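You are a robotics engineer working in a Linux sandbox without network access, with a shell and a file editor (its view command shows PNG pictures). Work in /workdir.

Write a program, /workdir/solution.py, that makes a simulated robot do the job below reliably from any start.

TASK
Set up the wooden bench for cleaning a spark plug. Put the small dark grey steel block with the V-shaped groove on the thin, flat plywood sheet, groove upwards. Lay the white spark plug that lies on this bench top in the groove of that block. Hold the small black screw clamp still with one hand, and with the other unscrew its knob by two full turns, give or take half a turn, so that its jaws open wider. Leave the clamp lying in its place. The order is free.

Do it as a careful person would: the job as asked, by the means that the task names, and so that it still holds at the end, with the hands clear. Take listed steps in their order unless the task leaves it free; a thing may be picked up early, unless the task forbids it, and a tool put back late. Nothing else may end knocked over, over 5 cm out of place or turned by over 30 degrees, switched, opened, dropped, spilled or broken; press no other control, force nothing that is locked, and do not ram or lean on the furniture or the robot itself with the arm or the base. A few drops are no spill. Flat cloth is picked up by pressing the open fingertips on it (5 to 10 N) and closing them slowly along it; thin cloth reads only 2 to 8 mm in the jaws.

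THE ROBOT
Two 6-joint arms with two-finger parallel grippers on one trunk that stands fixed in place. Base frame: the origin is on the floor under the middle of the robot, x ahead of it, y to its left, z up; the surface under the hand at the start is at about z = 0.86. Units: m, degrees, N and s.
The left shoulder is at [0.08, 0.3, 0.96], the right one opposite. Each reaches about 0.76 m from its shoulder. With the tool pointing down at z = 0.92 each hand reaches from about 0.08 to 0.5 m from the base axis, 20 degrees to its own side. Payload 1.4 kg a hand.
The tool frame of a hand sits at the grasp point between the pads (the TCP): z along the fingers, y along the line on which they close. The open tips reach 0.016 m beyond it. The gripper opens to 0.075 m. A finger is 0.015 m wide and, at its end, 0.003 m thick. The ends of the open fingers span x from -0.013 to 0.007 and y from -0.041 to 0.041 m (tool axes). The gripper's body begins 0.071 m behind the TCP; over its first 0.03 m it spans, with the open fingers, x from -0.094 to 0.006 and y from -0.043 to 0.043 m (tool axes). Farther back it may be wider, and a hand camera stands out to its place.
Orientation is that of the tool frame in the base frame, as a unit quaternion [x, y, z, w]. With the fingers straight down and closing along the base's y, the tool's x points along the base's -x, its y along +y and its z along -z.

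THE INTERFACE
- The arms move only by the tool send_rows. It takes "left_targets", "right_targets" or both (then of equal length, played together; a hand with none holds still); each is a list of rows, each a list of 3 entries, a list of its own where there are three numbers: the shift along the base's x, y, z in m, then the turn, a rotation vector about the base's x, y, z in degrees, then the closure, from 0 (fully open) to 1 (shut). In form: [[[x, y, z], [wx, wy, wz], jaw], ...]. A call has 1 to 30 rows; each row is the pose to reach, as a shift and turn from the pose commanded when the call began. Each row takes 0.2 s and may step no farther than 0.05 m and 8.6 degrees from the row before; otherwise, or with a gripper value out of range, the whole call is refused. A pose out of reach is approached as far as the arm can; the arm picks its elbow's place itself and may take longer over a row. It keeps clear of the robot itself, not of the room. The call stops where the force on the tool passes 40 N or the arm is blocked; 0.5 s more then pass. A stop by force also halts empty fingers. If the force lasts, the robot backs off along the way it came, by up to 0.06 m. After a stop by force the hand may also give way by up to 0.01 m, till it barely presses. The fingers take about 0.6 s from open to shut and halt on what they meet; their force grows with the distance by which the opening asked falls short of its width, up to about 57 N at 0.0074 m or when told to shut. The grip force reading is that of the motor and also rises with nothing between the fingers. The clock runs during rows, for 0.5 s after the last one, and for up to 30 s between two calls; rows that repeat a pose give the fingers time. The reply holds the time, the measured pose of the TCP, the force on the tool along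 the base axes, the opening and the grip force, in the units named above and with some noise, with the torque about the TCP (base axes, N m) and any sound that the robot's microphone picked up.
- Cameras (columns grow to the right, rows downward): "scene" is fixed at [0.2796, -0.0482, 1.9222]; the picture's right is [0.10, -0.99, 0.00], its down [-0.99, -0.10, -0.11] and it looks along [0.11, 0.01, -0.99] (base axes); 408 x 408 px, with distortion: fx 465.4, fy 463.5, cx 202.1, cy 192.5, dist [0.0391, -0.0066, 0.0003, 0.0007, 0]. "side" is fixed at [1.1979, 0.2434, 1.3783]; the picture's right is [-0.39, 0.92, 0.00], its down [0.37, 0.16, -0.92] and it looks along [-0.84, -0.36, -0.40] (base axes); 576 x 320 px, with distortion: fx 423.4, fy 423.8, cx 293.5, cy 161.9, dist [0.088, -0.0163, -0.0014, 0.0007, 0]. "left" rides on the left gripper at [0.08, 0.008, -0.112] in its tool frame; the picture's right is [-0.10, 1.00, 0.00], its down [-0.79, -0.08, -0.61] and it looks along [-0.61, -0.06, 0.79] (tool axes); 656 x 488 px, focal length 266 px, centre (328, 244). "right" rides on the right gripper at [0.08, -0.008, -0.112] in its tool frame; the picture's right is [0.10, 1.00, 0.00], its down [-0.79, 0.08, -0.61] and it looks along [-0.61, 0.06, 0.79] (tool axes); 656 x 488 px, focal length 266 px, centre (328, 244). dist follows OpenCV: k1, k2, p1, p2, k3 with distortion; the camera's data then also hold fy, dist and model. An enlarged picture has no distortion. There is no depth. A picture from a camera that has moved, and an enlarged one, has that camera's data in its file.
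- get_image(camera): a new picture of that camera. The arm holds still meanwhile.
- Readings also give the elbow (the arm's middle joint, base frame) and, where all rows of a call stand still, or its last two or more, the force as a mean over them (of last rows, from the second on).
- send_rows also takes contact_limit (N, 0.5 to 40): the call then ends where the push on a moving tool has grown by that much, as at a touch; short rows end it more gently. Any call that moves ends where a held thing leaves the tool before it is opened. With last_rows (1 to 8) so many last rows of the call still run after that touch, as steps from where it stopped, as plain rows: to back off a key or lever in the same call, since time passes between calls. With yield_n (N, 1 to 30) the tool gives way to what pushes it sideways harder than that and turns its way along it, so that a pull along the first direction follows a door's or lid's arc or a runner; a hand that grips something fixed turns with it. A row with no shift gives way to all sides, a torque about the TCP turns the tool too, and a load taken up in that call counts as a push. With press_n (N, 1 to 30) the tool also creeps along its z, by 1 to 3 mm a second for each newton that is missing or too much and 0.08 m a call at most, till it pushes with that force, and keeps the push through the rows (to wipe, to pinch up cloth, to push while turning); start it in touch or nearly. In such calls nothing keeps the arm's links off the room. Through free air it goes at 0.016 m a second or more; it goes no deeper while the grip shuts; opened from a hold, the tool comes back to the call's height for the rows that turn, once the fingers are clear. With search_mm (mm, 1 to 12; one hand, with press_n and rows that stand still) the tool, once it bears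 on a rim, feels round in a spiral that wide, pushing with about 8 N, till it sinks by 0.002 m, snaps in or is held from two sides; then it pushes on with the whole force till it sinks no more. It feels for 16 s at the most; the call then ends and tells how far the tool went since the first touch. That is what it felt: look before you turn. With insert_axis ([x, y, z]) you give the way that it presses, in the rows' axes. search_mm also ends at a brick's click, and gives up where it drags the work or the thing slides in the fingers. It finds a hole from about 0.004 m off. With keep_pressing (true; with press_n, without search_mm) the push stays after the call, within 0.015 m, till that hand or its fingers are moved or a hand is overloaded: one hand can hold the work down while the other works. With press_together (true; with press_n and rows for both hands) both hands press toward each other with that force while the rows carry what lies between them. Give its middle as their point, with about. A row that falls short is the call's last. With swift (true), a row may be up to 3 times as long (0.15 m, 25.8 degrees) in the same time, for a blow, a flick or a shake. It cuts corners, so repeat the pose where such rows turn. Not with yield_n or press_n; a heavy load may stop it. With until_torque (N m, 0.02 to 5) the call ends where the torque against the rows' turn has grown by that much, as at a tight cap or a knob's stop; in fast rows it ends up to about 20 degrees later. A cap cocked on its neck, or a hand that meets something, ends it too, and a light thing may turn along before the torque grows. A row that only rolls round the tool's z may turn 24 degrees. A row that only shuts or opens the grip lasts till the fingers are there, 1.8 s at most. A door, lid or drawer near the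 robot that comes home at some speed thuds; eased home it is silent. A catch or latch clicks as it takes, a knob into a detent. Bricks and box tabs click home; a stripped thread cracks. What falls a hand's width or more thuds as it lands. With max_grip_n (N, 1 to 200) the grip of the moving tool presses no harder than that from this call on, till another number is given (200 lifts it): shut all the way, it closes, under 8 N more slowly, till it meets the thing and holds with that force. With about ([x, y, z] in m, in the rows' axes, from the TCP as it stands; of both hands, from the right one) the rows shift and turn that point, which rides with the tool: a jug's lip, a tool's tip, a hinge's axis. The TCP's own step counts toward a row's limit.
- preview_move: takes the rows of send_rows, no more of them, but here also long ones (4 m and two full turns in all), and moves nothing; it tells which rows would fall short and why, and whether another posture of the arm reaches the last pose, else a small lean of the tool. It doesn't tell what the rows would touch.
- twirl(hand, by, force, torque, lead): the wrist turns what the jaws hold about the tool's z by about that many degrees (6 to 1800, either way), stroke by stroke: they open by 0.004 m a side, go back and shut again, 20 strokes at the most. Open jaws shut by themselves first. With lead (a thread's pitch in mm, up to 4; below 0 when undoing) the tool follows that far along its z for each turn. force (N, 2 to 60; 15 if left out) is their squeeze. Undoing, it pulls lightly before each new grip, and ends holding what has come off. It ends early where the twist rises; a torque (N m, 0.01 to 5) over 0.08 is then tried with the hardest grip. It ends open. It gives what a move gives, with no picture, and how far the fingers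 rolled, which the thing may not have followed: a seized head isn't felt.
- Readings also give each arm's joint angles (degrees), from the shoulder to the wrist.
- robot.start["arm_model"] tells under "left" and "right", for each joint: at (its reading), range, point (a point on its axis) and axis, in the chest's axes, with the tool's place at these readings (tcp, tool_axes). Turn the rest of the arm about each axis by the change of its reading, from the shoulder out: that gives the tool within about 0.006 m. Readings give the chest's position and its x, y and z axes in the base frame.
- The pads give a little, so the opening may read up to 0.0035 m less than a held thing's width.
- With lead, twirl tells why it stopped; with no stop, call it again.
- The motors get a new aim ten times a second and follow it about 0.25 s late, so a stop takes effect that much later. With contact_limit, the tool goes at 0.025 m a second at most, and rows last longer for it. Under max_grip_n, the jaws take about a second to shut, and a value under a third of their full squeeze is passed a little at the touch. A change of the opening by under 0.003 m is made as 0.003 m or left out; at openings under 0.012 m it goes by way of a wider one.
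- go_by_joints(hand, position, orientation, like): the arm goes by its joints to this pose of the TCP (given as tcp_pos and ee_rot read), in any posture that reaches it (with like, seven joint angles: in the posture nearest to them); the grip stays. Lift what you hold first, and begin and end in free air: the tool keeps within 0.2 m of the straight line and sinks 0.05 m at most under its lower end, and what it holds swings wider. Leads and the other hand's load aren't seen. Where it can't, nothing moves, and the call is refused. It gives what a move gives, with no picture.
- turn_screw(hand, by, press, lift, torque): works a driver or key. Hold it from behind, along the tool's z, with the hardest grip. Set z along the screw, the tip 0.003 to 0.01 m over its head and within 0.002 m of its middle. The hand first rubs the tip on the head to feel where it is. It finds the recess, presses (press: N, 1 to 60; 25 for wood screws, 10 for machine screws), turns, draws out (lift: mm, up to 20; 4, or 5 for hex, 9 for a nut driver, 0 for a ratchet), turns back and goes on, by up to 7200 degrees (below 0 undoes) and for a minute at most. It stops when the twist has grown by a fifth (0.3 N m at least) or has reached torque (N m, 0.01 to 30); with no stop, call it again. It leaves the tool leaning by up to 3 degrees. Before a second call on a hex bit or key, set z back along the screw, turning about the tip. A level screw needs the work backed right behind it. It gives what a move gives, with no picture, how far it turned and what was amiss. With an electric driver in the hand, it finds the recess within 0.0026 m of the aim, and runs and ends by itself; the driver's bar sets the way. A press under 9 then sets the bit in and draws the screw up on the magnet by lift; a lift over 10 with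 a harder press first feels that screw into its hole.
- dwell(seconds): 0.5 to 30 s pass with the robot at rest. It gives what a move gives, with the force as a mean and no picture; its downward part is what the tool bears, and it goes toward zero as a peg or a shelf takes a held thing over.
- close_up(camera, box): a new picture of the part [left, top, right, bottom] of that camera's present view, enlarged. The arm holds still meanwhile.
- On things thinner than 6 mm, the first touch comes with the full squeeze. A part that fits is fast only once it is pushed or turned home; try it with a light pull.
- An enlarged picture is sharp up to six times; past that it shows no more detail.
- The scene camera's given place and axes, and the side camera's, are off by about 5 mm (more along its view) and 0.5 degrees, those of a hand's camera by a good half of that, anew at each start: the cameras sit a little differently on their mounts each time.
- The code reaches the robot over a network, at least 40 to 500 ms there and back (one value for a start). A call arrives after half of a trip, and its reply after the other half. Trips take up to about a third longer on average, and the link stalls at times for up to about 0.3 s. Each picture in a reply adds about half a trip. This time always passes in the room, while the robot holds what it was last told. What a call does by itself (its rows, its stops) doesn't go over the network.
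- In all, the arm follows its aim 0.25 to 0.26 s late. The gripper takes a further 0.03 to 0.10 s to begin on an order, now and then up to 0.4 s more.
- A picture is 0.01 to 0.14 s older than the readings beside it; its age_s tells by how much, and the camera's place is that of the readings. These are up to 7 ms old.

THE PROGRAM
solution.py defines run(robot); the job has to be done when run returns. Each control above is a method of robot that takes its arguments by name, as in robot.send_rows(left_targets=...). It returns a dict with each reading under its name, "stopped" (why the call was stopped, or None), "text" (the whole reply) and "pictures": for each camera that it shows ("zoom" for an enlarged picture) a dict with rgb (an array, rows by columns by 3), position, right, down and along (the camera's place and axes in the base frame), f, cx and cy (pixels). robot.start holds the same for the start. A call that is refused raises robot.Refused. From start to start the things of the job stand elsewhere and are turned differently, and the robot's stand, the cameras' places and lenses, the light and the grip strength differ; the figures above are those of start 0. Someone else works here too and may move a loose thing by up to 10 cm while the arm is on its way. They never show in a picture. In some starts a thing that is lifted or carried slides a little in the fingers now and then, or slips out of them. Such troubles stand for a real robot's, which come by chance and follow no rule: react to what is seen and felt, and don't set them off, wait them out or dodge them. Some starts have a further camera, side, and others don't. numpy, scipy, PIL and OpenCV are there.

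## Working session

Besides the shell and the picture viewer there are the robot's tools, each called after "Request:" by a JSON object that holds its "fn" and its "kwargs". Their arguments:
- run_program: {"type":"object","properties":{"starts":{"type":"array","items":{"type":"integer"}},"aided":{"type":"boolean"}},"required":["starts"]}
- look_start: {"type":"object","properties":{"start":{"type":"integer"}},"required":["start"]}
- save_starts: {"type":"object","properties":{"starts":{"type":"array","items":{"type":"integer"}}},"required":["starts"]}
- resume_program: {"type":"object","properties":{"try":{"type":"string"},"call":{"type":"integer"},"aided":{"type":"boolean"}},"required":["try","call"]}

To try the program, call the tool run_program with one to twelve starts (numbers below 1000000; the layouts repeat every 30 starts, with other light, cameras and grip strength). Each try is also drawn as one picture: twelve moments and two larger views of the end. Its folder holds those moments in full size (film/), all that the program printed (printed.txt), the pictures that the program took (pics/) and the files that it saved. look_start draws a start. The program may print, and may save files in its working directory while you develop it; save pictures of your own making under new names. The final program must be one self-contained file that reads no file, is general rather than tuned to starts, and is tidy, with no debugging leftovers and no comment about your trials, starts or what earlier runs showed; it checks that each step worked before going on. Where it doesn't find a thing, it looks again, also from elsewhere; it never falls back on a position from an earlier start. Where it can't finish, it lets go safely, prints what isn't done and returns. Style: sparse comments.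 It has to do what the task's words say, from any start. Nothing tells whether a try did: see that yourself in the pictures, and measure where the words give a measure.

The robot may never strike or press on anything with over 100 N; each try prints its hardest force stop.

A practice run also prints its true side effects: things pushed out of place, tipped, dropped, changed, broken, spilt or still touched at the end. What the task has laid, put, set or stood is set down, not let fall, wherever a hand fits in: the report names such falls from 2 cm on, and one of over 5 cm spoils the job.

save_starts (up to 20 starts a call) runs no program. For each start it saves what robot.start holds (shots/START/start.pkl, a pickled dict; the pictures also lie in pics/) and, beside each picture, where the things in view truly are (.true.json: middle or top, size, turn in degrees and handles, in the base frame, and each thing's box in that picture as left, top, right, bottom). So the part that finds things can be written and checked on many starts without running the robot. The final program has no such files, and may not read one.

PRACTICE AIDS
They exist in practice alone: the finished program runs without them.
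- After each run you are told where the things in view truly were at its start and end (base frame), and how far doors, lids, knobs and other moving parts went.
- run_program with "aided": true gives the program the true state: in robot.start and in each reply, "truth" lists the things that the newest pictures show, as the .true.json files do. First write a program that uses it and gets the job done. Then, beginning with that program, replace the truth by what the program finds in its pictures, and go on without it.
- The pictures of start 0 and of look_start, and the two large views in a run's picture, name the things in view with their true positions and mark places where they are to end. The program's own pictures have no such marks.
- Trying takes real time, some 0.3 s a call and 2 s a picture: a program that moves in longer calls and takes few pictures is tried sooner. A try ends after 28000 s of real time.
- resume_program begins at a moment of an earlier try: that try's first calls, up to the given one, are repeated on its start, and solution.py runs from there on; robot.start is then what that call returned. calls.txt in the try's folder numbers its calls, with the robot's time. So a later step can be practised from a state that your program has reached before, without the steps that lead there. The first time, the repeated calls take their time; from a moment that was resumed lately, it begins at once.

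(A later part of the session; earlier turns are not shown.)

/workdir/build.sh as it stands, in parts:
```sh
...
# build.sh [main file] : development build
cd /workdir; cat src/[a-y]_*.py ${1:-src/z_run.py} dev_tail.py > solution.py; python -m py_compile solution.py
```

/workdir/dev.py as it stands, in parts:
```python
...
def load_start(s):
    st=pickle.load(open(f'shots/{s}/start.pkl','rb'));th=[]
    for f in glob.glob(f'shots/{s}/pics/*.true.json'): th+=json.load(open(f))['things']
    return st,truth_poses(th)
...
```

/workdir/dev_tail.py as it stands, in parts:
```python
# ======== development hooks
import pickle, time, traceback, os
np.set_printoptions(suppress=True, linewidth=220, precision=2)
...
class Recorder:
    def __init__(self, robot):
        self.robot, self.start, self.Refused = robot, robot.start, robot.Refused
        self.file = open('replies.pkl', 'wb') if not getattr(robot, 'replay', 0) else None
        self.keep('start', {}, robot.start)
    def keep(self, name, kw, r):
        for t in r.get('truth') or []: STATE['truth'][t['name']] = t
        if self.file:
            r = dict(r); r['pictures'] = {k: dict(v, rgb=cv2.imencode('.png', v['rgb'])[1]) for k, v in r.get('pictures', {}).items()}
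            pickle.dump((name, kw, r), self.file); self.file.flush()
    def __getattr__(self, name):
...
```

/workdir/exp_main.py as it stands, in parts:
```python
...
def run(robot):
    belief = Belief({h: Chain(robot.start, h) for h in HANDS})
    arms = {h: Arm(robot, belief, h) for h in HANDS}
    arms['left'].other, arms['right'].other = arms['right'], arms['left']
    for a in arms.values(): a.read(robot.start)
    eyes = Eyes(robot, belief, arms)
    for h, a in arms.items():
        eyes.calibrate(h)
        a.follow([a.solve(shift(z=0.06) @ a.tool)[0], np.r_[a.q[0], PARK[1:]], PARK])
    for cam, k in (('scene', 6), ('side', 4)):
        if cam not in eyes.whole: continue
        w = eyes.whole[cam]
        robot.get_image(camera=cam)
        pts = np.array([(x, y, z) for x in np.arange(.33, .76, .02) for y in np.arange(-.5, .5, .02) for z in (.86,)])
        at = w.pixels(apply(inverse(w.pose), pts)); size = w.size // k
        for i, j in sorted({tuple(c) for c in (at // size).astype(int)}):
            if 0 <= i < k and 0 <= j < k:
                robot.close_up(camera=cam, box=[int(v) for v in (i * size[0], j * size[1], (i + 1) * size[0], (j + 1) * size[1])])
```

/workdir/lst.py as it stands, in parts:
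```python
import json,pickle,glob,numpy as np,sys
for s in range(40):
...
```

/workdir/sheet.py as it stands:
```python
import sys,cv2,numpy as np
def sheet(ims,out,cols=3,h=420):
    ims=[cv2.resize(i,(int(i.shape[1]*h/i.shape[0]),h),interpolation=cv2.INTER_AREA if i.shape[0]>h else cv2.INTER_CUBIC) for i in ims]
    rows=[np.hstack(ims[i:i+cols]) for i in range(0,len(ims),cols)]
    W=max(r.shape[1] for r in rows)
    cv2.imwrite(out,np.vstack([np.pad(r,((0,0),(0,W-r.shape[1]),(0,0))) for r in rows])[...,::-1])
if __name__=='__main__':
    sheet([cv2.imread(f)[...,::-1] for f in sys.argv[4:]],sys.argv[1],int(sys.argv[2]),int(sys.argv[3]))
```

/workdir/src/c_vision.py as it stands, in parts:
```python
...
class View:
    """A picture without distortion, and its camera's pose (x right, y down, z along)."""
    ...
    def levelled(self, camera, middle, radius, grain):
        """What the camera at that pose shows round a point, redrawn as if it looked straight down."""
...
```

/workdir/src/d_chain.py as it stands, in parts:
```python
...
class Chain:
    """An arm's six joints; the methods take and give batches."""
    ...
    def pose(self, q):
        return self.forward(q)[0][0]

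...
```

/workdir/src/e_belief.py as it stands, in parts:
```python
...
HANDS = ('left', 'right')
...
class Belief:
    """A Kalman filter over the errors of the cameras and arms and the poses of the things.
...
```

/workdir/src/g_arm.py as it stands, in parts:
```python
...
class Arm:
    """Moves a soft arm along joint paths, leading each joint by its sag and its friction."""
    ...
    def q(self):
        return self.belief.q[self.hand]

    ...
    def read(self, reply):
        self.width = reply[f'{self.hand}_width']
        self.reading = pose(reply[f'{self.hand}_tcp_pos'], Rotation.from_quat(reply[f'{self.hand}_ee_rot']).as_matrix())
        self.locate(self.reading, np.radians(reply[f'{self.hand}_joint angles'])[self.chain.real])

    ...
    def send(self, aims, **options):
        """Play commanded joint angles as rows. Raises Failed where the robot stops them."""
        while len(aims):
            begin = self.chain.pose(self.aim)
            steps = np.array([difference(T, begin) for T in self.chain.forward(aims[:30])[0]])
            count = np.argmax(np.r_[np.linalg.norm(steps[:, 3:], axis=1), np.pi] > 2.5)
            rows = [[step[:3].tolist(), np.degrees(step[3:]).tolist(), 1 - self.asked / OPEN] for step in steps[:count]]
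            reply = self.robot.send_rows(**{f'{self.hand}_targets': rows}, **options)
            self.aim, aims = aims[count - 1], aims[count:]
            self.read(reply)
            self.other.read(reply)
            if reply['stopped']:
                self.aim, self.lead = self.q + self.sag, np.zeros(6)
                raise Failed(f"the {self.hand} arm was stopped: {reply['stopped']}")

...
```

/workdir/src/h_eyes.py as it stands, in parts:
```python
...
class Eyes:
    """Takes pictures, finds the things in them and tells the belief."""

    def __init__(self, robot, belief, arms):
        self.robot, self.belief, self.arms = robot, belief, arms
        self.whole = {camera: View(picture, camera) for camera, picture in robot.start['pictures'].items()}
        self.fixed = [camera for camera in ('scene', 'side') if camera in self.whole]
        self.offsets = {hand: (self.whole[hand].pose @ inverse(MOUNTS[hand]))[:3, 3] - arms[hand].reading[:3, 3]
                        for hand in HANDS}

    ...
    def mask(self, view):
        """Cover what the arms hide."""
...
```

Request:
{"fn": "run_program", "kwargs": {"starts": [0,1,2,3,5,6,12,13,15,26]}}

```text
start 0: the program ran to its end; ended at 30 s after 38 calls; force stops 0; side effects: none; picture: runs/009_start0/film.png
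truly, at the start (base frame, m): vee block middle [0.495, -0.011, 0.873], turned 97.0 degrees; plywood backing board middle [0.484, -0.235, 0.863], turned -144.0 degrees; spark plug middle [0.424, 0.152, 0.869], turned -128.0 degrees; small screw clamp middle [0.549, 0.045, 0.944], turned 180.0 degrees; small screw clamp knob middle [0.478, 0.072, 0.944], turned to 0.0 degrees (shut -2880.0, open 3360.0); drivers drawer middle [0.535, -0.46, 0.728], slid to 0.0 (shut 0.0, open 0.35); small screw clamp screw middle [0.535, 0.072, 0.944], slid to -0.0 (shut -0.024, open 0.028); left batten screw middle [0.665, 0.24, 0.904], slid to 0.0 (shut 0.0, open 0.02); salt block middle [0.55, 0.059, 0.897], turned -90.0 degrees; steel parts dish middle [0.665, 0.42, 0.876], turned -90.0 degrees; middle batten screw middle [0.665, 0.17, 0.904], slid to 0.0 (shut 0.0, open 0.02); spliced cable piece middle [0.7, -0.38, 0.864], turned -87.0 degrees; bits drawer middle [0.535, 0.05, 0.728], slid to 0.0 (shut 0.0, open 0.35); trimmer spares drawer middle [0.535, 0.56, 0.728], slid to 0.0 (shut 0.0, open 0.35); right batten screw middle [0.665, 0.1, 0.884], slid to 0.02 (shut 0.0, open 0.02); heat gun trigger middle [0.7, -0.19, 0.992], slid to -0.0 (shut 0.0, open 0.007)
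truly, at the end (base frame, m): vee block middle [0.495, -0.011, 0.873], turned 97.0 degrees; plywood backing board middle [0.484, -0.235, 0.863], turned -144.0 degrees; spark plug middle [0.424, 0.152, 0.869], turned -128.0 degrees; small screw clamp middle [0.549, 0.045, 0.944], turned 180.0 degrees; small screw clamp knob middle [0.478, 0.072, 0.944], turned to 0.0 degrees (shut -2880.0, open 3360.0); trimmer spares drawer middle [0.535, 0.56, 0.728], slid to 0.0 (shut 0.0, open 0.35); drivers drawer middle [0.535, -0.46, 0.728], slid to 0.0 (shut 0.0, open 0.35)
truly, parts that move: small screw clamp knob turns from -2880 (shut) to 3360 (open) degrees: 0 at the start, 0 to 0 on the way, 0 at the end; drivers drawer slides from 0 (shut) to 350 (open) mm: 0 at the start, 0 to 0 on the way, 0 at the end; small screw clamp screw slides from -24 (shut) to 28 (open) mm: -0 at the start, -0 to -0 on the way, -0 at the end; left batten screw slides from 0 (shut) to 20 (open) mm: 0 at the start, 0 to 0 on the way, 0 at the end; middle batten screw slides from 0 (shut) to 20 (open) mm: 0 at the start, 0 to 0 on the way, 0 at the end; bits drawer slides from 0 (shut) to 350 (open) mm: 0 at the start, 0 to 0 on the way, 0 at the end; trimmer spares drawer slides from 0 (shut) to 350 (open) mm: 0 at the start, 0 to 0 on the way, 0 at the end; right batten screw slides from 0 (shut) to 20 (open) mm: 20 at the start, 20 to 20 on the way, 20 at the end

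start 1: the program ran to its end; ended at 35 s after 37 calls; force stops 0; side effects: none; picture: runs/009_start1/film.png
truly, at the start (base frame, m): vee block middle [0.419, 0.125, 0.873], turned 99.0 degrees; plywood backing board middle [0.541, -0.22, 0.863], turned -113.0 degrees; spark plug middle [0.464, 0.048, 0.869], turned 120.0 degrees; small screw clamp middle [0.599, 0.045, 0.944], turned 180.0 degrees; small screw clamp knob middle [0.528, 0.072, 0.944], turned to 0.0 degrees (shut -2880.0, open 3360.0); drivers drawer middle [0.585, -0.46, 0.728], slid to 0.0 (shut 0.0, open 0.35); small screw clamp screw middle [0.585, 0.072, 0.944], slid to -0.0 (shut -0.024, open 0.028); salt block middle [0.6, 0.059, 0.897], turned -90.0 degrees; left batten screw middle [0.715, 0.24, 0.904], slid to 0.0 (shut 0.0, open 0.02); steel parts dish middle [0.715, 0.42, 0.876], turned -90.0 degrees; middle batten screw middle [0.715, 0.17, 0.904], slid to 0.0 (shut 0.0, open 0.02); pack H release button middle [0.732, -0.187, 0.881], slid to -0.0 (shut 0.0, open 0.003); bits drawer middle [0.585, 0.05, 0.728], slid to 0.0 (shut 0.0, open 0.35); trimmer spares drawer middle [0.585, 0.56, 0.728], slid to 0.0 (shut 0.0, open 0.35); spliced cable piece middle [0.75, -0.38, 0.864], turned -87.0 degrees; right batten screw middle [0.715, 0.1, 0.884], slid to 0.02 (shut 0.0, open 0.02)
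truly, at the end (base frame, m): vee block middle [0.419, 0.125, 0.873], turned 99.0 degrees; plywood backing board middle [0.541, -0.22, 0.863], turned -113.0 degrees; spark plug middle [0.464, 0.048, 0.869], turned 120.0 degrees; small screw clamp middle [0.599, 0.045, 0.944], turned 180.0 degrees; small screw clamp knob middle [0.528, 0.072, 0.944], turned to 0.0 degrees (shut -2880.0, open 3360.0)
truly, parts that move: small screw clamp knob turns from -2880 (shut) to 3360 (open) degrees: 0 at the start, 0 to 0 on the way, 0 at the end; drivers drawer slides from 0 (shut) to 350 (open) mm: 0 at the start, 0 to 0 on the way, 0 at the end; small screw clamp screw slides from -24 (shut) to 28 (open) mm: -0 at the start, -0 to -0 on the way, -0 at the end; left batten screw slides from 0 (shut) to 20 (open) mm: 0 at the start, 0 to 0 on the way, 0 at the end; middle batten screw slides from 0 (shut) to 20 (open) mm: 0 at the start, 0 to 0 on the way, 0 at the end; pack H release button slides from 0 (shut) to 3 (open) mm: -0 at the start, -0 to -0 on the way, -0 at the end; bits drawer slides from 0 (shut) to 350 (open) mm: 0 at the start, 0 to 0 on the way, 0 at the end; trimmer spares drawer slides from 0 (shut) to 350 (open) mm: 0 at the start, 0 to 0 on the way, 0 at the end

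start 2: the program ran to its end; ended at 29 s after 40 calls; force stops 0; side effects: none; picture: runs/009_start2/film.png
truly, at the start (base frame, m): vee block middle [0.526, 0.05, 0.873], turned -38.0 degrees; plywood backing board middle [0.571, -0.149, 0.863], turned -94.0 degrees; spark plug middle [0.607, 0.274, 0.869], turned -156.0 degrees; small screw clamp middle [0.649, 0.045, 0.944], turned 180.0 degrees; small screw clamp knob middle [0.578, 0.072, 0.944], turned to 0.0 degrees (shut -2880.0, open 3360.0); drivers drawer middle [0.635, -0.46, 0.728], slid to 0.0 (shut 0.0, open 0.35); small screw clamp screw middle [0.635, 0.072, 0.944], slid to -0.0 (shut -0.024, open 0.028); salt block middle [0.65, 0.059, 0.897], turned -90.0 degrees; left batten screw middle [0.765, 0.24, 0.904], slid to 0.0 (shut 0.0, open 0.02); bits drawer middle [0.635, 0.05, 0.728], slid to 0.0 (shut 0.0, open 0.35); trimmer spares drawer middle [0.635, 0.56, 0.728], slid to 0.0 (shut 0.0, open 0.35); steel parts dish middle [0.765, 0.42, 0.876], turned -90.0 degrees; middle batten screw middle [0.765, 0.17, 0.904], slid to 0.0 (shut 0.0, open 0.02); pack H release button middle [0.782, -0.187, 0.881], slid to -0.0 (shut 0.0, open 0.003); spliced cable piece middle [0.8, -0.38, 0.864], turned -87.0 degrees; right batten screw middle [0.765, 0.1, 0.884], slid to 0.02 (shut 0.0, open 0.02)
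truly, at the end (base frame, m): vee block middle [0.526, 0.05, 0.873], turned -38.0 degrees; plywood backing board middle [0.571, -0.149, 0.863], turned -94.0 degrees; spark plug middle [0.607, 0.274, 0.869], turned -156.0 degrees; small screw clamp middle [0.649, 0.045, 0.944], turned 180.0 degrees; small screw clamp knob middle [0.578, 0.072, 0.944], turned to 0.0 degrees (shut -2880.0, open 3360.0)
truly, parts that move: small screw clamp knob turns from -2880 (shut) to 3360 (open) degrees: 0 at the start, 0 to 0 on the way, 0 at the end; drivers drawer slides from 0 (shut) to 350 (open) mm: 0 at the start, 0 to 0 on the way, 0 at the end; small screw clamp screw slides from -24 (shut) to 28 (open) mm: -0 at the start, -0 to -0 on the way, -0 at the end; left batten screw slides from 0 (shut) to 20 (open) mm: 0 at the start, 0 to 0 on the way, 0 at the end; bits drawer slides from 0 (shut) to 350 (open) mm: 0 at the start, 0 to 0 on the way, 0 at the end; trimmer spares drawer slides from 0 (shut) to 350 (open) mm: 0 at the start, 0 to 0 on the way, 0 at the end; middle batten screw slides from 0 (shut) to 20 (open) mm: 0 at the start, 0 to 0 on the way, 0 at the end; pack H release button slides from 0 (shut) to 3 (open) mm: -0 at the start, -0 to -0 on the way, -0 at the end

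start 3: the program ran to its end; ended at 19 s after 33 calls; force stops 0; side effects: none; picture: runs/009_start3/film.png
truly, at the start (base frame, m): vee block middle [0.472, 0.171, 0.873], turned -95.0 degrees; plywood backing board middle [0.575, -0.18, 0.863], turned -92.0 degrees; spark plug middle [0.448, 0.32, 0.869], turned 168.0 degrees; small screw clamp middle [0.599, 0.145, 0.944], turned 180.0 degrees; small screw clamp knob middle [0.528, 0.172, 0.944], turned to 0.0 degrees (shut -2880.0, open 3360.0); small screw clamp screw middle [0.585, 0.172, 0.944], slid to -0.0 (shut -0.024, open 0.028); salt block middle [0.6, 0.159, 0.897], turned -90.0 degrees; drivers drawer middle [0.585, -0.36, 0.728], slid to 0.0 (shut 0.0, open 0.35); bits drawer middle [0.585, 0.15, 0.728], slid to 0.0 (shut 0.0, open 0.35); middle batten screw middle [0.715, 0.27, 0.904], slid to 0.0 (shut 0.0, open 0.02); left batten screw middle [0.715, 0.34, 0.904], slid to 0.0 (shut 0.0, open 0.02); spliced cable piece middle [0.75, -0.28, 0.864], turned -87.0 degrees; steel parts dish middle [0.715, 0.52, 0.876], turned -90.0 degrees; spliced cable piece middle [0.79, -0.28, 0.864], turned -87.0 degrees; driver drill chuck middle [0.715, 0.115, 1.036], turned to 0.0 degrees (shut 0.0, open 360.0); pack H release button middle [0.732, -0.087, 0.881], slid to -0.0 (shut 0.0, open 0.003)
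truly, at the end (base frame, m): vee block middle [0.472, 0.171, 0.873], turned -95.0 degrees; plywood backing board middle [0.575, -0.18, 0.863], turned -92.0 degrees; spark plug middle [0.448, 0.32, 0.869], turned 168.0 degrees; small screw clamp middle [0.599, 0.145, 0.944], turned 180.0 degrees; small screw clamp knob middle [0.528, 0.172, 0.944], turned to 0.0 degrees (shut -2880.0, open 3360.0)
truly, parts that move: small screw clamp knob turns from -2880 (shut) to 3360 (open) degrees: 0 at the start, 0 to 0 on the way, 0 at the end; small screw clamp screw slides from -24 (shut) to 28 (open) mm: -0 at the start, -0 to -0 on the way, -0 at the end; drivers drawer slides from 0 (shut) to 350 (open) mm: 0 at the start, 0 to 0 on the way, 0 at the end; bits drawer slides from 0 (shut) to 350 (open) mm: 0 at the start, 0 to 0 on the way, 0 at the end; middle batten screw slides from 0 (shut) to 20 (open) mm: 0 at the start, 0 to 0 on the way, 0 at the end; left batten screw slides from 0 (shut) to 20 (open) mm: 0 at the start, 0 to 0 on the way, 0 at the end; driver drill chuck turns from 0 (shut) to 360 (open) degrees: 0 at the start, 0 to 0 on the way, 0 at the end; pack H release button slides from 0 (shut) to 3 (open) mm: -0 at the start, -0 to -0 on the way, -0 at the end

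start 5: the program ran to its end; ended at 14 s after 32 calls; force stops 0; side effects: none; picture: runs/009_start5/film.png
truly, at the start (base frame, m): vee block middle [0.483, 0.112, 0.873], turned 168.0 degrees; plywood backing board middle [0.532, -0.246, 0.863], turned 47.0 degrees; spark plug middle [0.471, 0.35, 0.869], turned 60.0 degrees; small screw clamp middle [0.599, 0.095, 0.944], turned 180.0 degrees; small screw clamp knob middle [0.528, 0.122, 0.944], turned to 0.0 degrees (shut -2880.0, open 3360.0); small screw clamp screw middle [0.585, 0.122, 0.944], slid to -0.0 (shut -0.024, open 0.028); drivers drawer middle [0.585, -0.41, 0.728], slid to 0.0 (shut 0.0, open 0.35); salt block middle [0.6, 0.109, 0.897], turned -90.0 degrees; bits drawer middle [0.585, 0.1, 0.728], slid to 0.0 (shut 0.0, open 0.35); left batten screw middle [0.715, 0.29, 0.904], slid to 0.0 (shut 0.0, open 0.02); middle batten screw middle [0.715, 0.22, 0.904], slid to 0.0 (shut 0.0, open 0.02); spliced cable piece middle [0.75, -0.33, 0.864], turned -87.0 degrees; steel parts dish middle [0.715, 0.47, 0.876], turned -90.0 degrees; pack H release button middle [0.732, -0.137, 0.881], slid to -0.0 (shut 0.0, open 0.003); spliced cable piece middle [0.79, -0.33, 0.864], turned -87.0 degrees; trimmer spares drawer middle [0.585, 0.61, 0.728], slid to 0.0 (shut 0.0, open 0.35)
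truly, at the end (base frame, m): vee block middle [0.483, 0.112, 0.873], turned 168.0 degrees; plywood backing board middle [0.532, -0.246, 0.863], turned 47.0 degrees; spark plug middle [0.471, 0.35, 0.869], turned 60.0 degrees; small screw clamp middle [0.599, 0.095, 0.944], turned 180.0 degrees; small screw clamp knob middle [0.528, 0.122, 0.944], turned to 0.0 degrees (shut -2880.0, open 3360.0)
truly, parts that move: small screw clamp knob turns from -2880 (shut) to 3360 (open) degrees: 0 at the start, 0 to 0 on the way, 0 at the end; small screw clamp screw slides from -24 (shut) to 28 (open) mm: -0 at the start, -0 to -0 on the way, -0 at the end; drivers drawer slides from 0 (shut) to 350 (open) mm: 0 at the start, 0 to 0 on the way, 0 at the end; bits drawer slides from 0 (shut) to 350 (open) mm: 0 at the start, 0 to 0 on the way, 0 at the end; left batten screw slides from 0 (shut) to 20 (open) mm: 0 at the start, 0 to 0 on the way, 0 at the end; middle batten screw slides from 0 (shut) to 20 (open) mm: 0 at the start, 0 to 0 on the way, 0 at the end; pack H release button slides from 0 (shut) to 3 (open) mm: -0 at the start, -0 to -0 on the way, -0 at the end; trimmer spares drawer slides from 0 (shut) to 350 (open) mm: 0 at the start, 0 to 0 on the way, 0 at the end

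start 6: the program ran to its end; ended at 19 s after 38 calls; force stops 0; side effects: none; picture: runs/009_start6/film.png
truly, at the start (base frame, m): vee block middle [0.475, 0.02, 0.873], turned 148.0 degrees; plywood backing board middle [0.616, -0.222, 0.863], turned -107.0 degrees; spark plug middle [0.542, 0.295, 0.869], turned -102.0 degrees; small screw clamp middle [0.649, 0.045, 0.944], turned 180.0 degrees; small screw clamp knob middle [0.578, 0.072, 0.944], turned to 0.0 degrees (shut -2880.0, open 3360.0); drivers drawer middle [0.635, -0.46, 0.728], slid to 0.0 (shut 0.0, open 0.35); small screw clamp screw middle [0.635, 0.072, 0.944], slid to -0.0 (shut -0.024, open 0.028); salt block middle [0.65, 0.059, 0.897], turned -90.0 degrees; left batten screw middle [0.765, 0.24, 0.904], slid to 0.0 (shut 0.0, open 0.02); bits drawer middle [0.635, 0.05, 0.728], slid to 0.0 (shut 0.0, open 0.35); steel parts dish middle [0.765, 0.42, 0.876], turned -90.0 degrees; trimmer spares drawer middle [0.635, 0.56, 0.728], slid to 0.0 (shut 0.0, open 0.35); middle batten screw middle [0.765, 0.17, 0.904], slid to 0.0 (shut 0.0, open 0.02); pack H release button middle [0.782, -0.187, 0.881], slid to -0.0 (shut 0.0, open 0.003); spliced cable piece middle [0.8, -0.38, 0.864], turned -87.0 degrees; right batten screw middle [0.765, 0.1, 0.884], slid to 0.02 (shut 0.0, open 0.02)
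truly, at the end (base frame, m): vee block middle [0.475, 0.02, 0.873], turned 148.0 degrees; plywood backing board middle [0.616, -0.222, 0.863], turned -107.0 degrees; spark plug middle [0.542, 0.295, 0.869], turned -102.0 degrees; small screw clamp middle [0.649, 0.045, 0.944], turned 180.0 degrees; small screw clamp knob middle [0.578, 0.072, 0.944], turned to 0.0 degrees (shut -2880.0, open 3360.0)
truly, parts that move: small screw clamp knob turns from -2880 (shut) to 3360 (open) degrees: 0 at the start, 0 to 0 on the way, 0 at the end; drivers drawer slides from 0 (shut) to 350 (open) mm: 0 at the start, 0 to 0 on the way, 0 at the end; small screw clamp screw slides from -24 (shut) to 28 (open) mm: -0 at the start, -0 to -0 on the way, -0 at the end; left batten screw slides from 0 (shut) to 20 (open) mm: 0 at the start, 0 to 0 on the way, 0 at the end; bits drawer slides from 0 (shut) to 350 (open) mm: 0 at the start, 0 to 0 on the way, 0 at the end; trimmer spares drawer slides from 0 (shut) to 350 (open) mm: 0 at the start, 0 to 0 on the way, 0 at the end; middle batten screw slides from 0 (shut) to 20 (open) mm: 0 at the start, 0 to 0 on the way, 0 at the end; pack H release button slides from 0 (shut) to 3 (open) mm: -0 at the start, -0 to -0 on the way, -0 at the end

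start 12: the program ran to its end; ended at 24 s after 37 calls; force stops 0; side effects: none; picture: runs/009_start12/film.png
truly, at the start (base frame, m): vee block middle [0.511, -0.009, 0.873], turned -41.0 degrees; plywood backing board middle [0.623, -0.271, 0.863], turned 90.0 degrees; spark plug middle [0.543, 0.101, 0.869], turned -139.0 degrees; small screw clamp middle [0.649, -0.005, 0.944], turned 180.0 degrees; small screw clamp knob middle [0.578, 0.022, 0.944], turned to 0.0 degrees (shut -2880.0, open 3360.0); trimmer spares drawer middle [0.635, 0.51, 0.728], slid to 0.0 (shut 0.0, open 0.35); drivers drawer middle [0.635, -0.51, 0.728], slid to 0.0 (shut 0.0, open 0.35); small screw clamp screw middle [0.635, 0.022, 0.944], slid to -0.0 (shut -0.024, open 0.028); steel parts dish middle [0.765, 0.37, 0.876], turned -90.0 degrees; left batten screw middle [0.765, 0.19, 0.904], slid to 0.0 (shut 0.0, open 0.02); salt block middle [0.65, 0.009, 0.897], turned -90.0 degrees; pack H release button middle [0.782, -0.237, 0.881], slid to -0.0 (shut 0.0, open 0.003); middle batten screw middle [0.765, 0.12, 0.904], slid to 0.0 (shut 0.0, open 0.02); bits drawer middle [0.635, 0.0, 0.728], slid to 0.0 (shut 0.0, open 0.35); spliced cable piece middle [0.8, -0.43, 0.864], turned -87.0 degrees; sponge middle [0.765, 0.53, 0.878]
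truly, at the end (base frame, m): vee block middle [0.511, -0.009, 0.873], turned -41.0 degrees; plywood backing board middle [0.623, -0.271, 0.863], turned 90.0 degrees; spark plug middle [0.543, 0.101, 0.869], turned -139.0 degrees; small screw clamp middle [0.649, -0.005, 0.944], turned 180.0 degrees; small screw clamp knob middle [0.578, 0.022, 0.944], turned to 0.0 degrees (shut -2880.0, open 3360.0)
truly, parts that move: small screw clamp knob turns from -2880 (shut) to 3360 (open) degrees: 0 at the start, 0 to 0 on the way, 0 at the end; trimmer spares drawer slides from 0 (shut) to 350 (open) mm: 0 at the start, 0 to 0 on the way, 0 at the end; drivers drawer slides from 0 (shut) to 350 (open) mm: 0 at the start, 0 to 0 on the way, 0 at the end; small screw clamp screw slides from -24 (shut) to 28 (open) mm: -0 at the start, -0 to -0 on the way, -0 at the end; left batten screw slides from 0 (shut) to 20 (open) mm: 0 at the start, 0 to 0 on the way, 0 at the end; pack H release button slides from 0 (shut) to 3 (open) mm: -0 at the start, -0 to -0 on the way, -0 at the end; middle batten screw slides from 0 (shut) to 20 (open) mm: 0 at the start, 0 to 0 on the way, 0 at the end; bits drawer slides from 0 (shut) to 350 (open) mm: 0 at the start, 0 to 0 on the way, 0 at the end

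start 13: the program ran to its end; ended at 17 s after 36 calls; force stops 0; side effects: none; picture: runs/009_start13/film.png
truly, at the start (base frame, m): vee block middle [0.46, 0.009, 0.873], turned 107.0 degrees; plywood backing board middle [0.534, -0.249, 0.863], turned -96.0 degrees; spark plug middle [0.441, 0.094, 0.869], turned -177.0 degrees; small screw clamp middle [0.599, 0.045, 0.944], turned 180.0 degrees; small screw clamp knob middle [0.528, 0.072, 0.944], turned to 0.0 degrees (shut -2880.0, open 3360.0); drivers drawer middle [0.585, -0.46, 0.728], slid to 0.0 (shut 0.0, open 0.35); small screw clamp screw middle [0.585, 0.072, 0.944], slid to -0.0 (shut -0.024, open 0.028); salt block middle [0.6, 0.059, 0.897], turned -90.0 degrees; left batten screw middle [0.715, 0.24, 0.904], slid to 0.0 (shut 0.0, open 0.02); steel parts dish middle [0.715, 0.42, 0.876], turned -90.0 degrees; middle batten screw middle [0.715, 0.17, 0.904], slid to 0.0 (shut 0.0, open 0.02); bits drawer middle [0.585, 0.05, 0.728], slid to 0.0 (shut 0.0, open 0.35); pack H release button middle [0.732, -0.187, 0.881], slid to -0.0 (shut 0.0, open 0.003); trimmer spares drawer middle [0.585, 0.56, 0.728], slid to 0.0 (shut 0.0, open 0.35); spliced cable piece middle [0.75, -0.38, 0.864], turned -87.0 degrees; right batten screw middle [0.715, 0.1, 0.884], slid to 0.02 (shut 0.0, open 0.02)
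truly, at the end (base frame, m): vee block middle [0.46, 0.009, 0.873], turned 107.0 degrees; plywood backing board middle [0.534, -0.249, 0.863], turned -96.0 degrees; spark plug middle [0.441, 0.094, 0.869], turned -177.0 degrees; small screw clamp middle [0.599, 0.045, 0.944], turned 180.0 degrees; small screw clamp knob middle [0.528, 0.072, 0.944], turned to 0.0 degrees (shut -2880.0, open 3360.0)
truly, parts that move: small screw clamp knob turns from -2880 (shut) to 3360 (open) degrees: 0 at the start, 0 to 0 on the way, 0 at the end; drivers drawer slides from 0 (shut) to 350 (open) mm: 0 at the start, 0 to 0 on the way, 0 at the end; small screw clamp screw slides from -24 (shut) to 28 (open) mm: -0 at the start, -0 to -0 on the way, -0 at the end; left batten screw slides from 0 (shut) to 20 (open) mm: 0 at the start, 0 to 0 on the way, 0 at the end; middle batten screw slides from 0 (shut) to 20 (open) mm: 0 at the start, 0 to 0 on the way, 0 at the end; bits drawer slides from 0 (shut) to 350 (open) mm: 0 at the start, 0 to 0 on the way, 0 at the end; pack H release button slides from 0 (shut) to 3 (open) mm: -0 at the start, -0 to -0 on the way, -0 at the end; trimmer spares drawer slides from 0 (shut) to 350 (open) mm: 0 at the start, 0 to 0 on the way, 0 at the end

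start 15: the program ran to its end; ended at 26 s after 33 calls; force stops 0; side effects: none; picture: runs/009_start15/film.png
truly, at the start (base frame, m): vee block middle [0.471, 0.0, 0.873], turned -101.0 degrees; plywood backing board middle [0.571, -0.307, 0.863], turned -91.0 degrees; spark plug middle [0.482, 0.077, 0.869], turned 68.0 degrees; small screw clamp middle [0.599, -0.005, 0.944], turned 180.0 degrees; small screw clamp knob middle [0.528, 0.022, 0.944], turned to 0.0 degrees (shut -2880.0, open 3360.0); drivers drawer middle [0.585, -0.51, 0.728], slid to 0.0 (shut 0.0, open 0.35); trimmer spares drawer middle [0.585, 0.51, 0.728], slid to 0.0 (shut 0.0, open 0.35); steel parts dish middle [0.715, 0.37, 0.876], turned -90.0 degrees; left batten screw middle [0.715, 0.19, 0.904], slid to 0.0 (shut 0.0, open 0.02); small screw clamp screw middle [0.585, 0.022, 0.944], slid to -0.0 (shut -0.024, open 0.028); pack H release button middle [0.732, -0.237, 0.881], slid to -0.0 (shut 0.0, open 0.003); salt block middle [0.6, 0.009, 0.897], turned -90.0 degrees; middle batten screw middle [0.715, 0.12, 0.904], slid to 0.0 (shut 0.0, open 0.02); spliced cable piece middle [0.75, -0.43, 0.864], turned -87.0 degrees; bits drawer middle [0.585, 0.0, 0.728], slid to 0.0 (shut 0.0, open 0.35); drill battery pack middle [0.78, -0.245, 0.885], turned -10.0 degrees
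truly, at the end (base frame, m): vee block middle [0.471, 0.0, 0.873], turned -101.0 degrees; plywood backing board middle [0.571, -0.307, 0.863], turned -91.0 degrees; spark plug middle [0.482, 0.077, 0.869], turned 68.0 degrees; small screw clamp middle [0.599, -0.005, 0.944], turned 180.0 degrees; small screw clamp knob middle [0.528, 0.022, 0.944], turned to 0.0 degrees (shut -2880.0, open 3360.0)
truly, parts that move: small screw clamp knob turns from -2880 (shut) to 3360 (open) degrees: 0 at the start, 0 to 0 on the way, 0 at the end; drivers drawer slides from 0 (shut) to 350 (open) mm: 0 at the start, 0 to 0 on the way, 0 at the end; trimmer spares drawer slides from 0 (shut) to 350 (open) mm: 0 at the start, 0 to 0 on the way, 0 at the end; left batten screw slides from 0 (shut) to 20 (open) mm: 0 at the start, 0 to 0 on the way, 0 at the end; small screw clamp screw slides from -24 (shut) to 28 (open) mm: -0 at the start, -0 to -0 on the way, -0 at the end; pack H release button slides from 0 (shut) to 3 (open) mm: -0 at the start, -0 to -0 on the way, -0 at the end; middle batten screw slides from 0 (shut) to 20 (open) mm: 0 at the start, 0 to 0 on the way, 0 at the end; bits drawer slides from 0 (shut) to 350 (open) mm: 0 at the start, 0 to 0 on the way, 0 at the end

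start 26: the program ran to its end; ended at 36 s after 39 calls; force stops 0; side effects: none; picture: runs/009_start26/film.png
truly, at the start (base frame, m): vee block middle [0.419, 0.052, 0.873], turned -50.0 degrees; plywood backing board middle [0.451, -0.16, 0.863], turned -75.0 degrees; spark plug middle [0.514, 0.208, 0.869], turned -101.0 degrees; small screw clamp middle [0.549, 0.095, 0.944], turned 180.0 degrees; small screw clamp knob middle [0.478, 0.122, 0.944], turned to 0.0 degrees (shut -2880.0, open 3360.0); small screw clamp screw middle [0.535, 0.122, 0.944], slid to -0.0 (shut -0.024, open 0.028); drivers drawer middle [0.535, -0.41, 0.728], slid to 0.0 (shut 0.0, open 0.35); salt block middle [0.55, 0.109, 0.897], turned -90.0 degrees; left batten screw middle [0.665, 0.29, 0.904], slid to 0.0 (shut 0.0, open 0.02); middle batten screw middle [0.665, 0.22, 0.904], slid to 0.0 (shut 0.0, open 0.02); bits drawer middle [0.535, 0.1, 0.728], slid to 0.0 (shut 0.0, open 0.35); spliced cable piece middle [0.7, -0.33, 0.864], turned -87.0 degrees; right batten screw middle [0.665, 0.15, 0.884], slid to 0.02 (shut 0.0, open 0.02); steel parts dish middle [0.665, 0.47, 0.876], turned -90.0 degrees; pack H release button middle [0.682, -0.137, 0.881], slid to -0.0 (shut 0.0, open 0.003); spliced cable piece middle [0.74, -0.33, 0.864], turned -87.0 degrees
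truly, at the end (base frame, m): vee block middle [0.419, 0.052, 0.873], turned -50.0 degrees; plywood backing board middle [0.451, -0.16, 0.863], turned -75.0 degrees; spark plug middle [0.514, 0.208, 0.869], turned -101.0 degrees; small screw clamp middle [0.549, 0.095, 0.944], turned 180.0 degrees; small screw clamp knob middle [0.478, 0.122, 0.944], turned to 0.0 degrees (shut -2880.0, open 3360.0)
truly, parts that move: small screw clamp knob turns from -2880 (shut) to 3360 (open) degrees: 0 at the start, 0 to 0 on the way, 0 at the end; small screw clamp screw slides from -24 (shut) to 28 (open) mm: -0 at the start, -0 to -0 on the way, -0 at the end; drivers drawer slides from 0 (shut) to 350 (open) mm: 0 at the start, 0 to 0 on the way, 0 at the end; left batten screw slides from 0 (shut) to 20 (open) mm: 0 at the start, 0 to 0 on the way, 0 at the end; middle batten screw slides from 0 (shut) to 20 (open) mm: 0 at the start, 0 to 0 on the way, 0 at the end; bits drawer slides from 0 (shut) to 350 (open) mm: 0 at the start, 0 to 0 on the way, 0 at the end; right batten screw slides from 0 (shut) to 20 (open) mm: 20 at the start, 20 to 20 on the way, 20 at the end; pack H release button slides from 0 (shut) to 3 (open) mm: -0 at the start, -0 to -0 on the way, -0 at the end
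```

```bash
cd /workdir; cat >> dev.py <<'EOF'
def replies(d):
    f=open(d+'/replies.pkl','rb');out=[]
    while True:
        try: n,kw,r=pickle.load(f)
        except Exception: return out
        for p in r['pictures'].values(): p['rgb']=cv2.imdecode(p['rgb'],1)
        out.append((n,kw,r))
class Mosaic:
    """fake robot serving close-ups from recorded mosaics"""
    replay=1;Refused=RuntimeError
    def __init__(s,d):
        R=replies(d);s.start=R[0][2];s.last=[r for n,k,r in R if n=='send_rows'][-1];s.big={};s.whole={}
        for n,kw,r in R:
            cam=kw.get('camera')
            if cam not in('scene','side'):continue
            if n=='get_image':
                s.whole[cam]=r;v=View(r['pictures'][cam]);k=6 if cam=='scene' else 4
                s.big[cam]=(v,k,cv2.resize(v.rgb,None,fx=k,fy=k,interpolation=cv2.INTER_CUBIC))
            else:
                v,k,big=s.big[cam];p=r['pictures']['zoom'];a=v.f*k/p['f']
                M=np.array([[a,0,v.centre[0]*k-a*p['cx']+.5*a-.5],[0,a,v.centre[1]*k-a*p['cy']+.5*a-.5]])
                w=cv2.warpAffine(p['rgb'],M,big.shape[1::-1],borderMode=cv2.BORDER_REPLICATE);m=cv2.warpAffine(np.ones(p['rgb'].shape[:2],np.uint8),M,big.shape[1::-1],flags=cv2.INTER_NEAREST)>0
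                big[m]=w[m]
    def get_image(s,camera): return s.whole[camera]
    def close_up(s,camera,box):
        v,k,big=s.big[camera];l,t,r,b=box
        im=cv2.resize(big[t*k:b*k,l*k:r*k],tuple(v.size),interpolation=cv2.INTER_AREA);z=v.size[0]/(r-l)
        im=np.clip(im+np.random.default_rng(0).normal(0,1.5,im.shape),0,255).astype(np.uint8)
        p=dict(s.whole[camera]['pictures'][camera]);p.pop('dist',None);p.update(rgb=im,f=v.f*z,cx=(v.centre[0]-l)*z,cy=(v.centre[1]-t)*z)
        return dict(pictures=dict(zoom=p))
def rig(robot,last=None):
    belief=Belief({h:Chain(robot.start,h) for h in HANDS});arms={h:Arm(robot,belief,h) for h in HANDS}
    arms['left'].other,arms['right'].other=arms['right'],arms['left']
    for a in arms.values(): a.read(robot.start)
    eyes=Eyes(robot,belief,arms)
    if last: 
        for a in arms.values(): a.read(last)
    return belief,arms,eyes
MOS=[0,1,2,3,5,6,12,13,15,26]
EOF
cat > t5.py <<'EOF'
exec(open('dev.py').read())
ims=[]
for s in MOS:
    m=Mosaic(f'runs/009_start{s}');B,A,E=rig(m,m.last)
    v,k,big=m.big['scene'];v=View(dict(m.whole['scene']['pictures']['scene']),'scene')
    vv=View(dict(rgb=big,f=v.f*k,cx=v.centre[0]*k,cy=v.centre[1]*k,position=v.pose[:3,3],right=v.pose[:3,0],down=v.pose[:3,1],along=v.pose[:3,2]),'scene');E.mask(vv)
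    f=vv.levelled(v.pose,np.array([.53,0,.86]),.5,.001);im=f.rgb.copy();im[f.covered>0]=im[f.covered>0]//2+[0,0,100]
    ims.append(np.ascontiguousarray(np.rot90(im[:,250:750])))
sheet(ims,'v/a.png',2,400)
EOF
python t5.py
```

```text
Traceback (most recent call last):
  File "/workdir/t5.py", line 4, in <module>
    m=Mosaic(f'runs/009_start{s}');B,A,E=rig(m,m.last)
  File "<string>", line 42, in __init__
  File "<string>", line 32, in replies
FileNotFoundError: [Errno 2] No such file or directory: 'runs/009_start0/replies.pkl'
```

View /workdir/v/a.png

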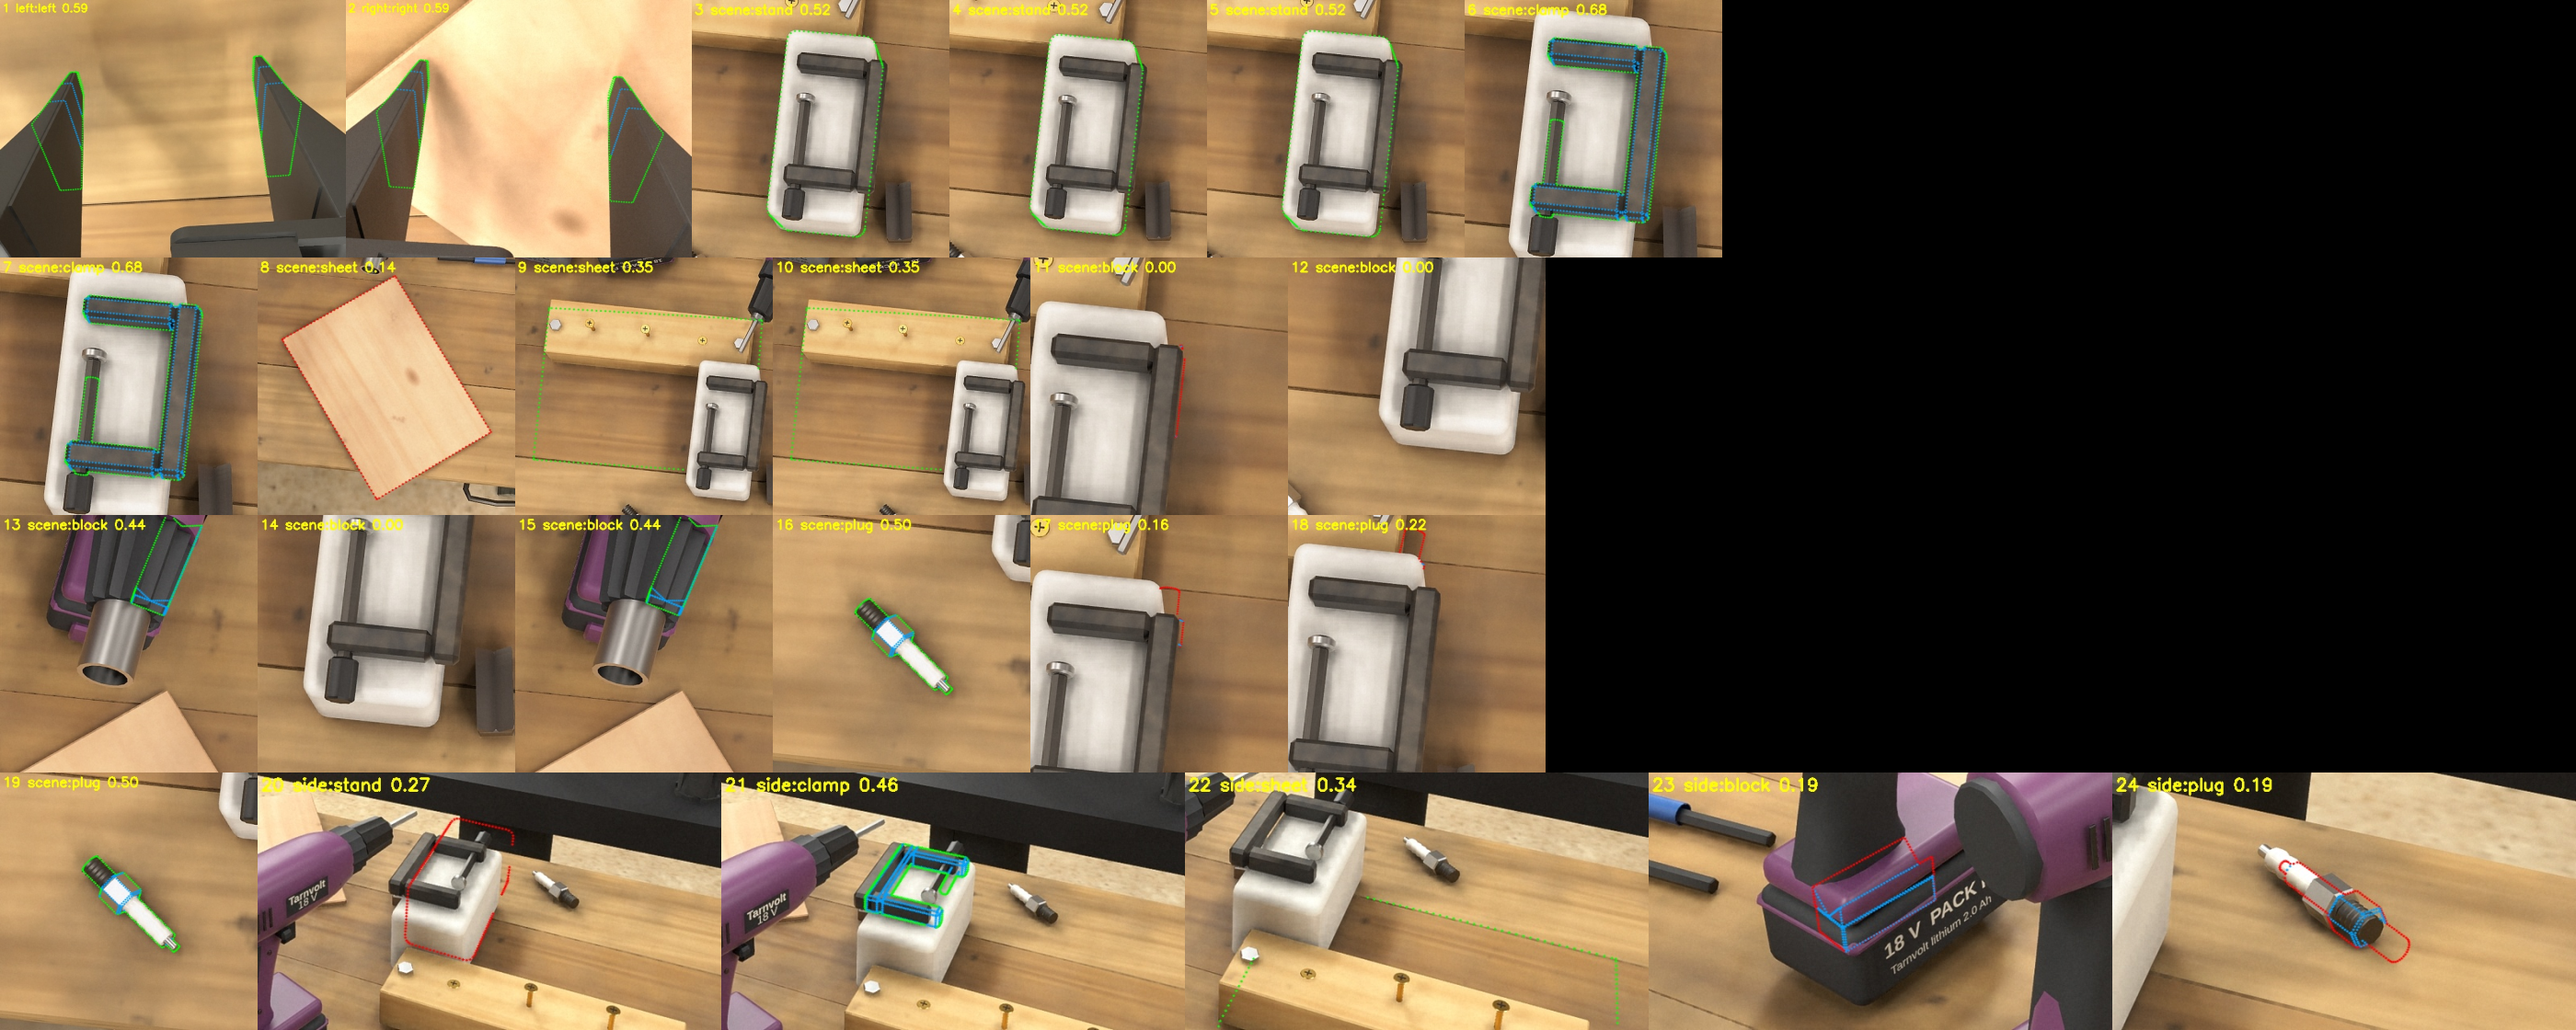

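```bash
cd /workdir; ls -la runs/009_start0 runs/008_start0 | head -30; ls runs/009_start0/pics | wc -l; du -sh runs; df -h . | tail -1; cat runs/009_start0/printed.txt; cat runs/009_start0/log.txt | tail -3
```

```text
runs/008_start0:
total 2360
drwxr-xr-x  4 agent agent   4096 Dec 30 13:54 .
drwxr-xr-x 22 agent agent   4096 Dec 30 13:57 ..
-rw-r--r--  1 agent agent    579 Jan  1  1970 calls.txt
drwxr-xr-x  2 agent agent   4096 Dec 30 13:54 film
-rw-r--r--  1 agent agent 994604 Jan  1  1970 film.png
-rw-r--r--  1 agent agent  71139 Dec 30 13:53 fit001.jpg
-rw-r--r--  1 agent agent  84907 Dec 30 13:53 fit002.jpg
-rw-r--r--  1 agent agent  52293 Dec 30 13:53 fit003.jpg
-rw-r--r--  1 agent agent  52504 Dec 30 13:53 fit004.jpg
-rw-r--r--  1 agent agent  52292 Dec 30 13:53 fit005.jpg
-rw-r--r--  1 agent agent  60502 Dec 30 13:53 fit006.jpg
-rw-r--r--  1 agent agent  60467 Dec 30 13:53 fit007.jpg
-rw-r--r--  1 agent agent  49726 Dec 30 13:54 fit008.jpg
-rw-r--r--  1 agent agent  56166 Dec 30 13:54 fit009.jpg
-rw-r--r--  1 agent agent  56220 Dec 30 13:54 fit010.jpg
-rw-r--r--  1 agent agent  43896 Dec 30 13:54 fit011.jpg
-rw-r--r--  1 agent agent  44211 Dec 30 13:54 fit012.jpg
-rw-r--r--  1 agent agent  48281 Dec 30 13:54 fit013.jpg
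-rw-r--r--  1 agent agent  44305 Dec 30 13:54 fit014.jpg
-rw-r--r--  1 agent agent  48293 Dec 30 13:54 fit015.jpg
-rw-r--r--  1 agent agent  42945 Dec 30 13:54 fit016.jpg
-rw-r--r--  1 agent agent  43761 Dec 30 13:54 fit017.jpg
-rw-r--r--  1 agent agent  43845 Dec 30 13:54 fit018.jpg
-rw-r--r--  1 agent agent  42934 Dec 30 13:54 fit019.jpg
-rw-r--r--  1 agent agent  65216 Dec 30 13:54 fit020.jpg
-rw-r--r--  1 agent agent  65978 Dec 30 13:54 fit021.jpg
-rw-r--r--  1 agent agent  60585 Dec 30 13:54 fit022.jpg
-rw-r--r--  1 agent agent  59048 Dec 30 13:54 fit023.jpg
80
318M	runs
/dev/vda        252G  1.9G   80G   3% /
[1 t0] fit#1 left:left score 0.59 share 1.00 step [-0.94 -1.79  4.28] [ 0.1  -0.03 -0.05] at (398.2,300.4,882.7 h-179.9 t179.6) 0.3s
[3 t6] fit#2 right:right score 0.59 share 1.00 step [0.49 1.07 1.47] [0.04 0.04 0.07] at (401.0,-302.3,885.5 h179.9 t179.4) 0.3s
[38 t12] cpu 1.648772265
```

```bash
cd /workdir; python - <<'EOF'
s=open('dev_tail.py').read()
s=s.replace("open('replies.pkl', 'wb')","open('replies.txt', 'w')")
s=s.replace("""            r = dict(r); r['pictures'] = {k: dict(v, rgb=cv2.imencode('.png', v['rgb'])[1]) for k, v in r.get('pictures', {}).items()}
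            pickle.dump((name, kw, r), self.file); self.file.flush()""","""            r = dict(r); r['pictures'] = {k: dict(v, rgb=None) for k, v in r.get('pictures', {}).items()}
            print(json.dumps((name, kw, r), default=lambda a: a.tolist()), file=self.file, flush=True)""").replace("import pickle,","import json,")
open('dev_tail.py','w').write(s)
s=open('dev.py').read()
a=s.index("def replies(d)");b=s.index("    def get_image(s,camera)")
s=s[:a]+'''def load_pic(f):
    p=json.load(open(f.replace('.png','.json')));p['rgb']=np.ascontiguousarray(cv2.imread(f)[...,::-1]);return p
def replies(d):
    out=[]
    for k,l in enumerate(open(d+'/replies.txt')):
        n,kw,r=json.loads(l)
        for c,p in r['pictures'].items(): p['file']=f'{d}/pics/{k:03d}_{c}.png'
        out.append((n,kw,r))
    return out
def with_rgb(r):
    for p in r['pictures'].values():
        if p['rgb'] is None: p['rgb']=np.ascontiguousarray(cv2.imread(p['file'])[...,::-1])
    return r
class Mosaic:
    """fake robot serving close-ups from recorded mosaics"""
    replay=1;Refused=RuntimeError
    def __init__(s,n):
        s.start,s.truth=load_start(n);s.big={};s.whole={};cam=None
        for f in sorted(glob.glob(f'runs/009_start{n}/pics/*.png')):
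            k,c=f.split('/')[-1][:-4].split('_')
            if int(k)<5: continue
            p=load_pic(f)
            if c!='zoom':
                cam=c;s.whole[cam]=dict(pictures={cam:p});v=View(p);k=6 if cam=='scene' else 4
                s.big[cam]=(v,k,cv2.resize(v.rgb,None,fx=k,fy=k,interpolation=cv2.INTER_CUBIC))
            else:
                v,k,big=s.big[cam];a=v.f*k/p['f']
                M=np.array([[a,0,v.centre[0]*k-a*p['cx']+.5*a-.5],[0,a,v.centre[1]*k-a*p['cy']+.5*a-.5]])
                w=cv2.warpAffine(p['rgb'],M,big.shape[1::-1],borderMode=cv2.BORDER_REPLICATE);m=cv2.warpAffine(np.ones(p['rgb'].shape[:2],np.uint8),M,big.shape[1::-1],flags=cv2.INTER_NEAREST)>0
                big[m]=w[m]
'''+s[b:]
s=s.replace("""    if last: 
        for a in arms.values(): a.read(last)""","""    if last:
        for h in HANDS: belief.q[h]=np.radians([-55,9.3,74.8,80.5,90,0])""")
open('dev.py','w').write(s)
EOF
sed -i "s/Mosaic(f'runs\/009_start{s}');B,A,E=rig(m,m.last)/Mosaic(s);B,A,E=rig(m,1)/" t5.py; rm v/a.png; python t5.py
```

```text
(no output)
```

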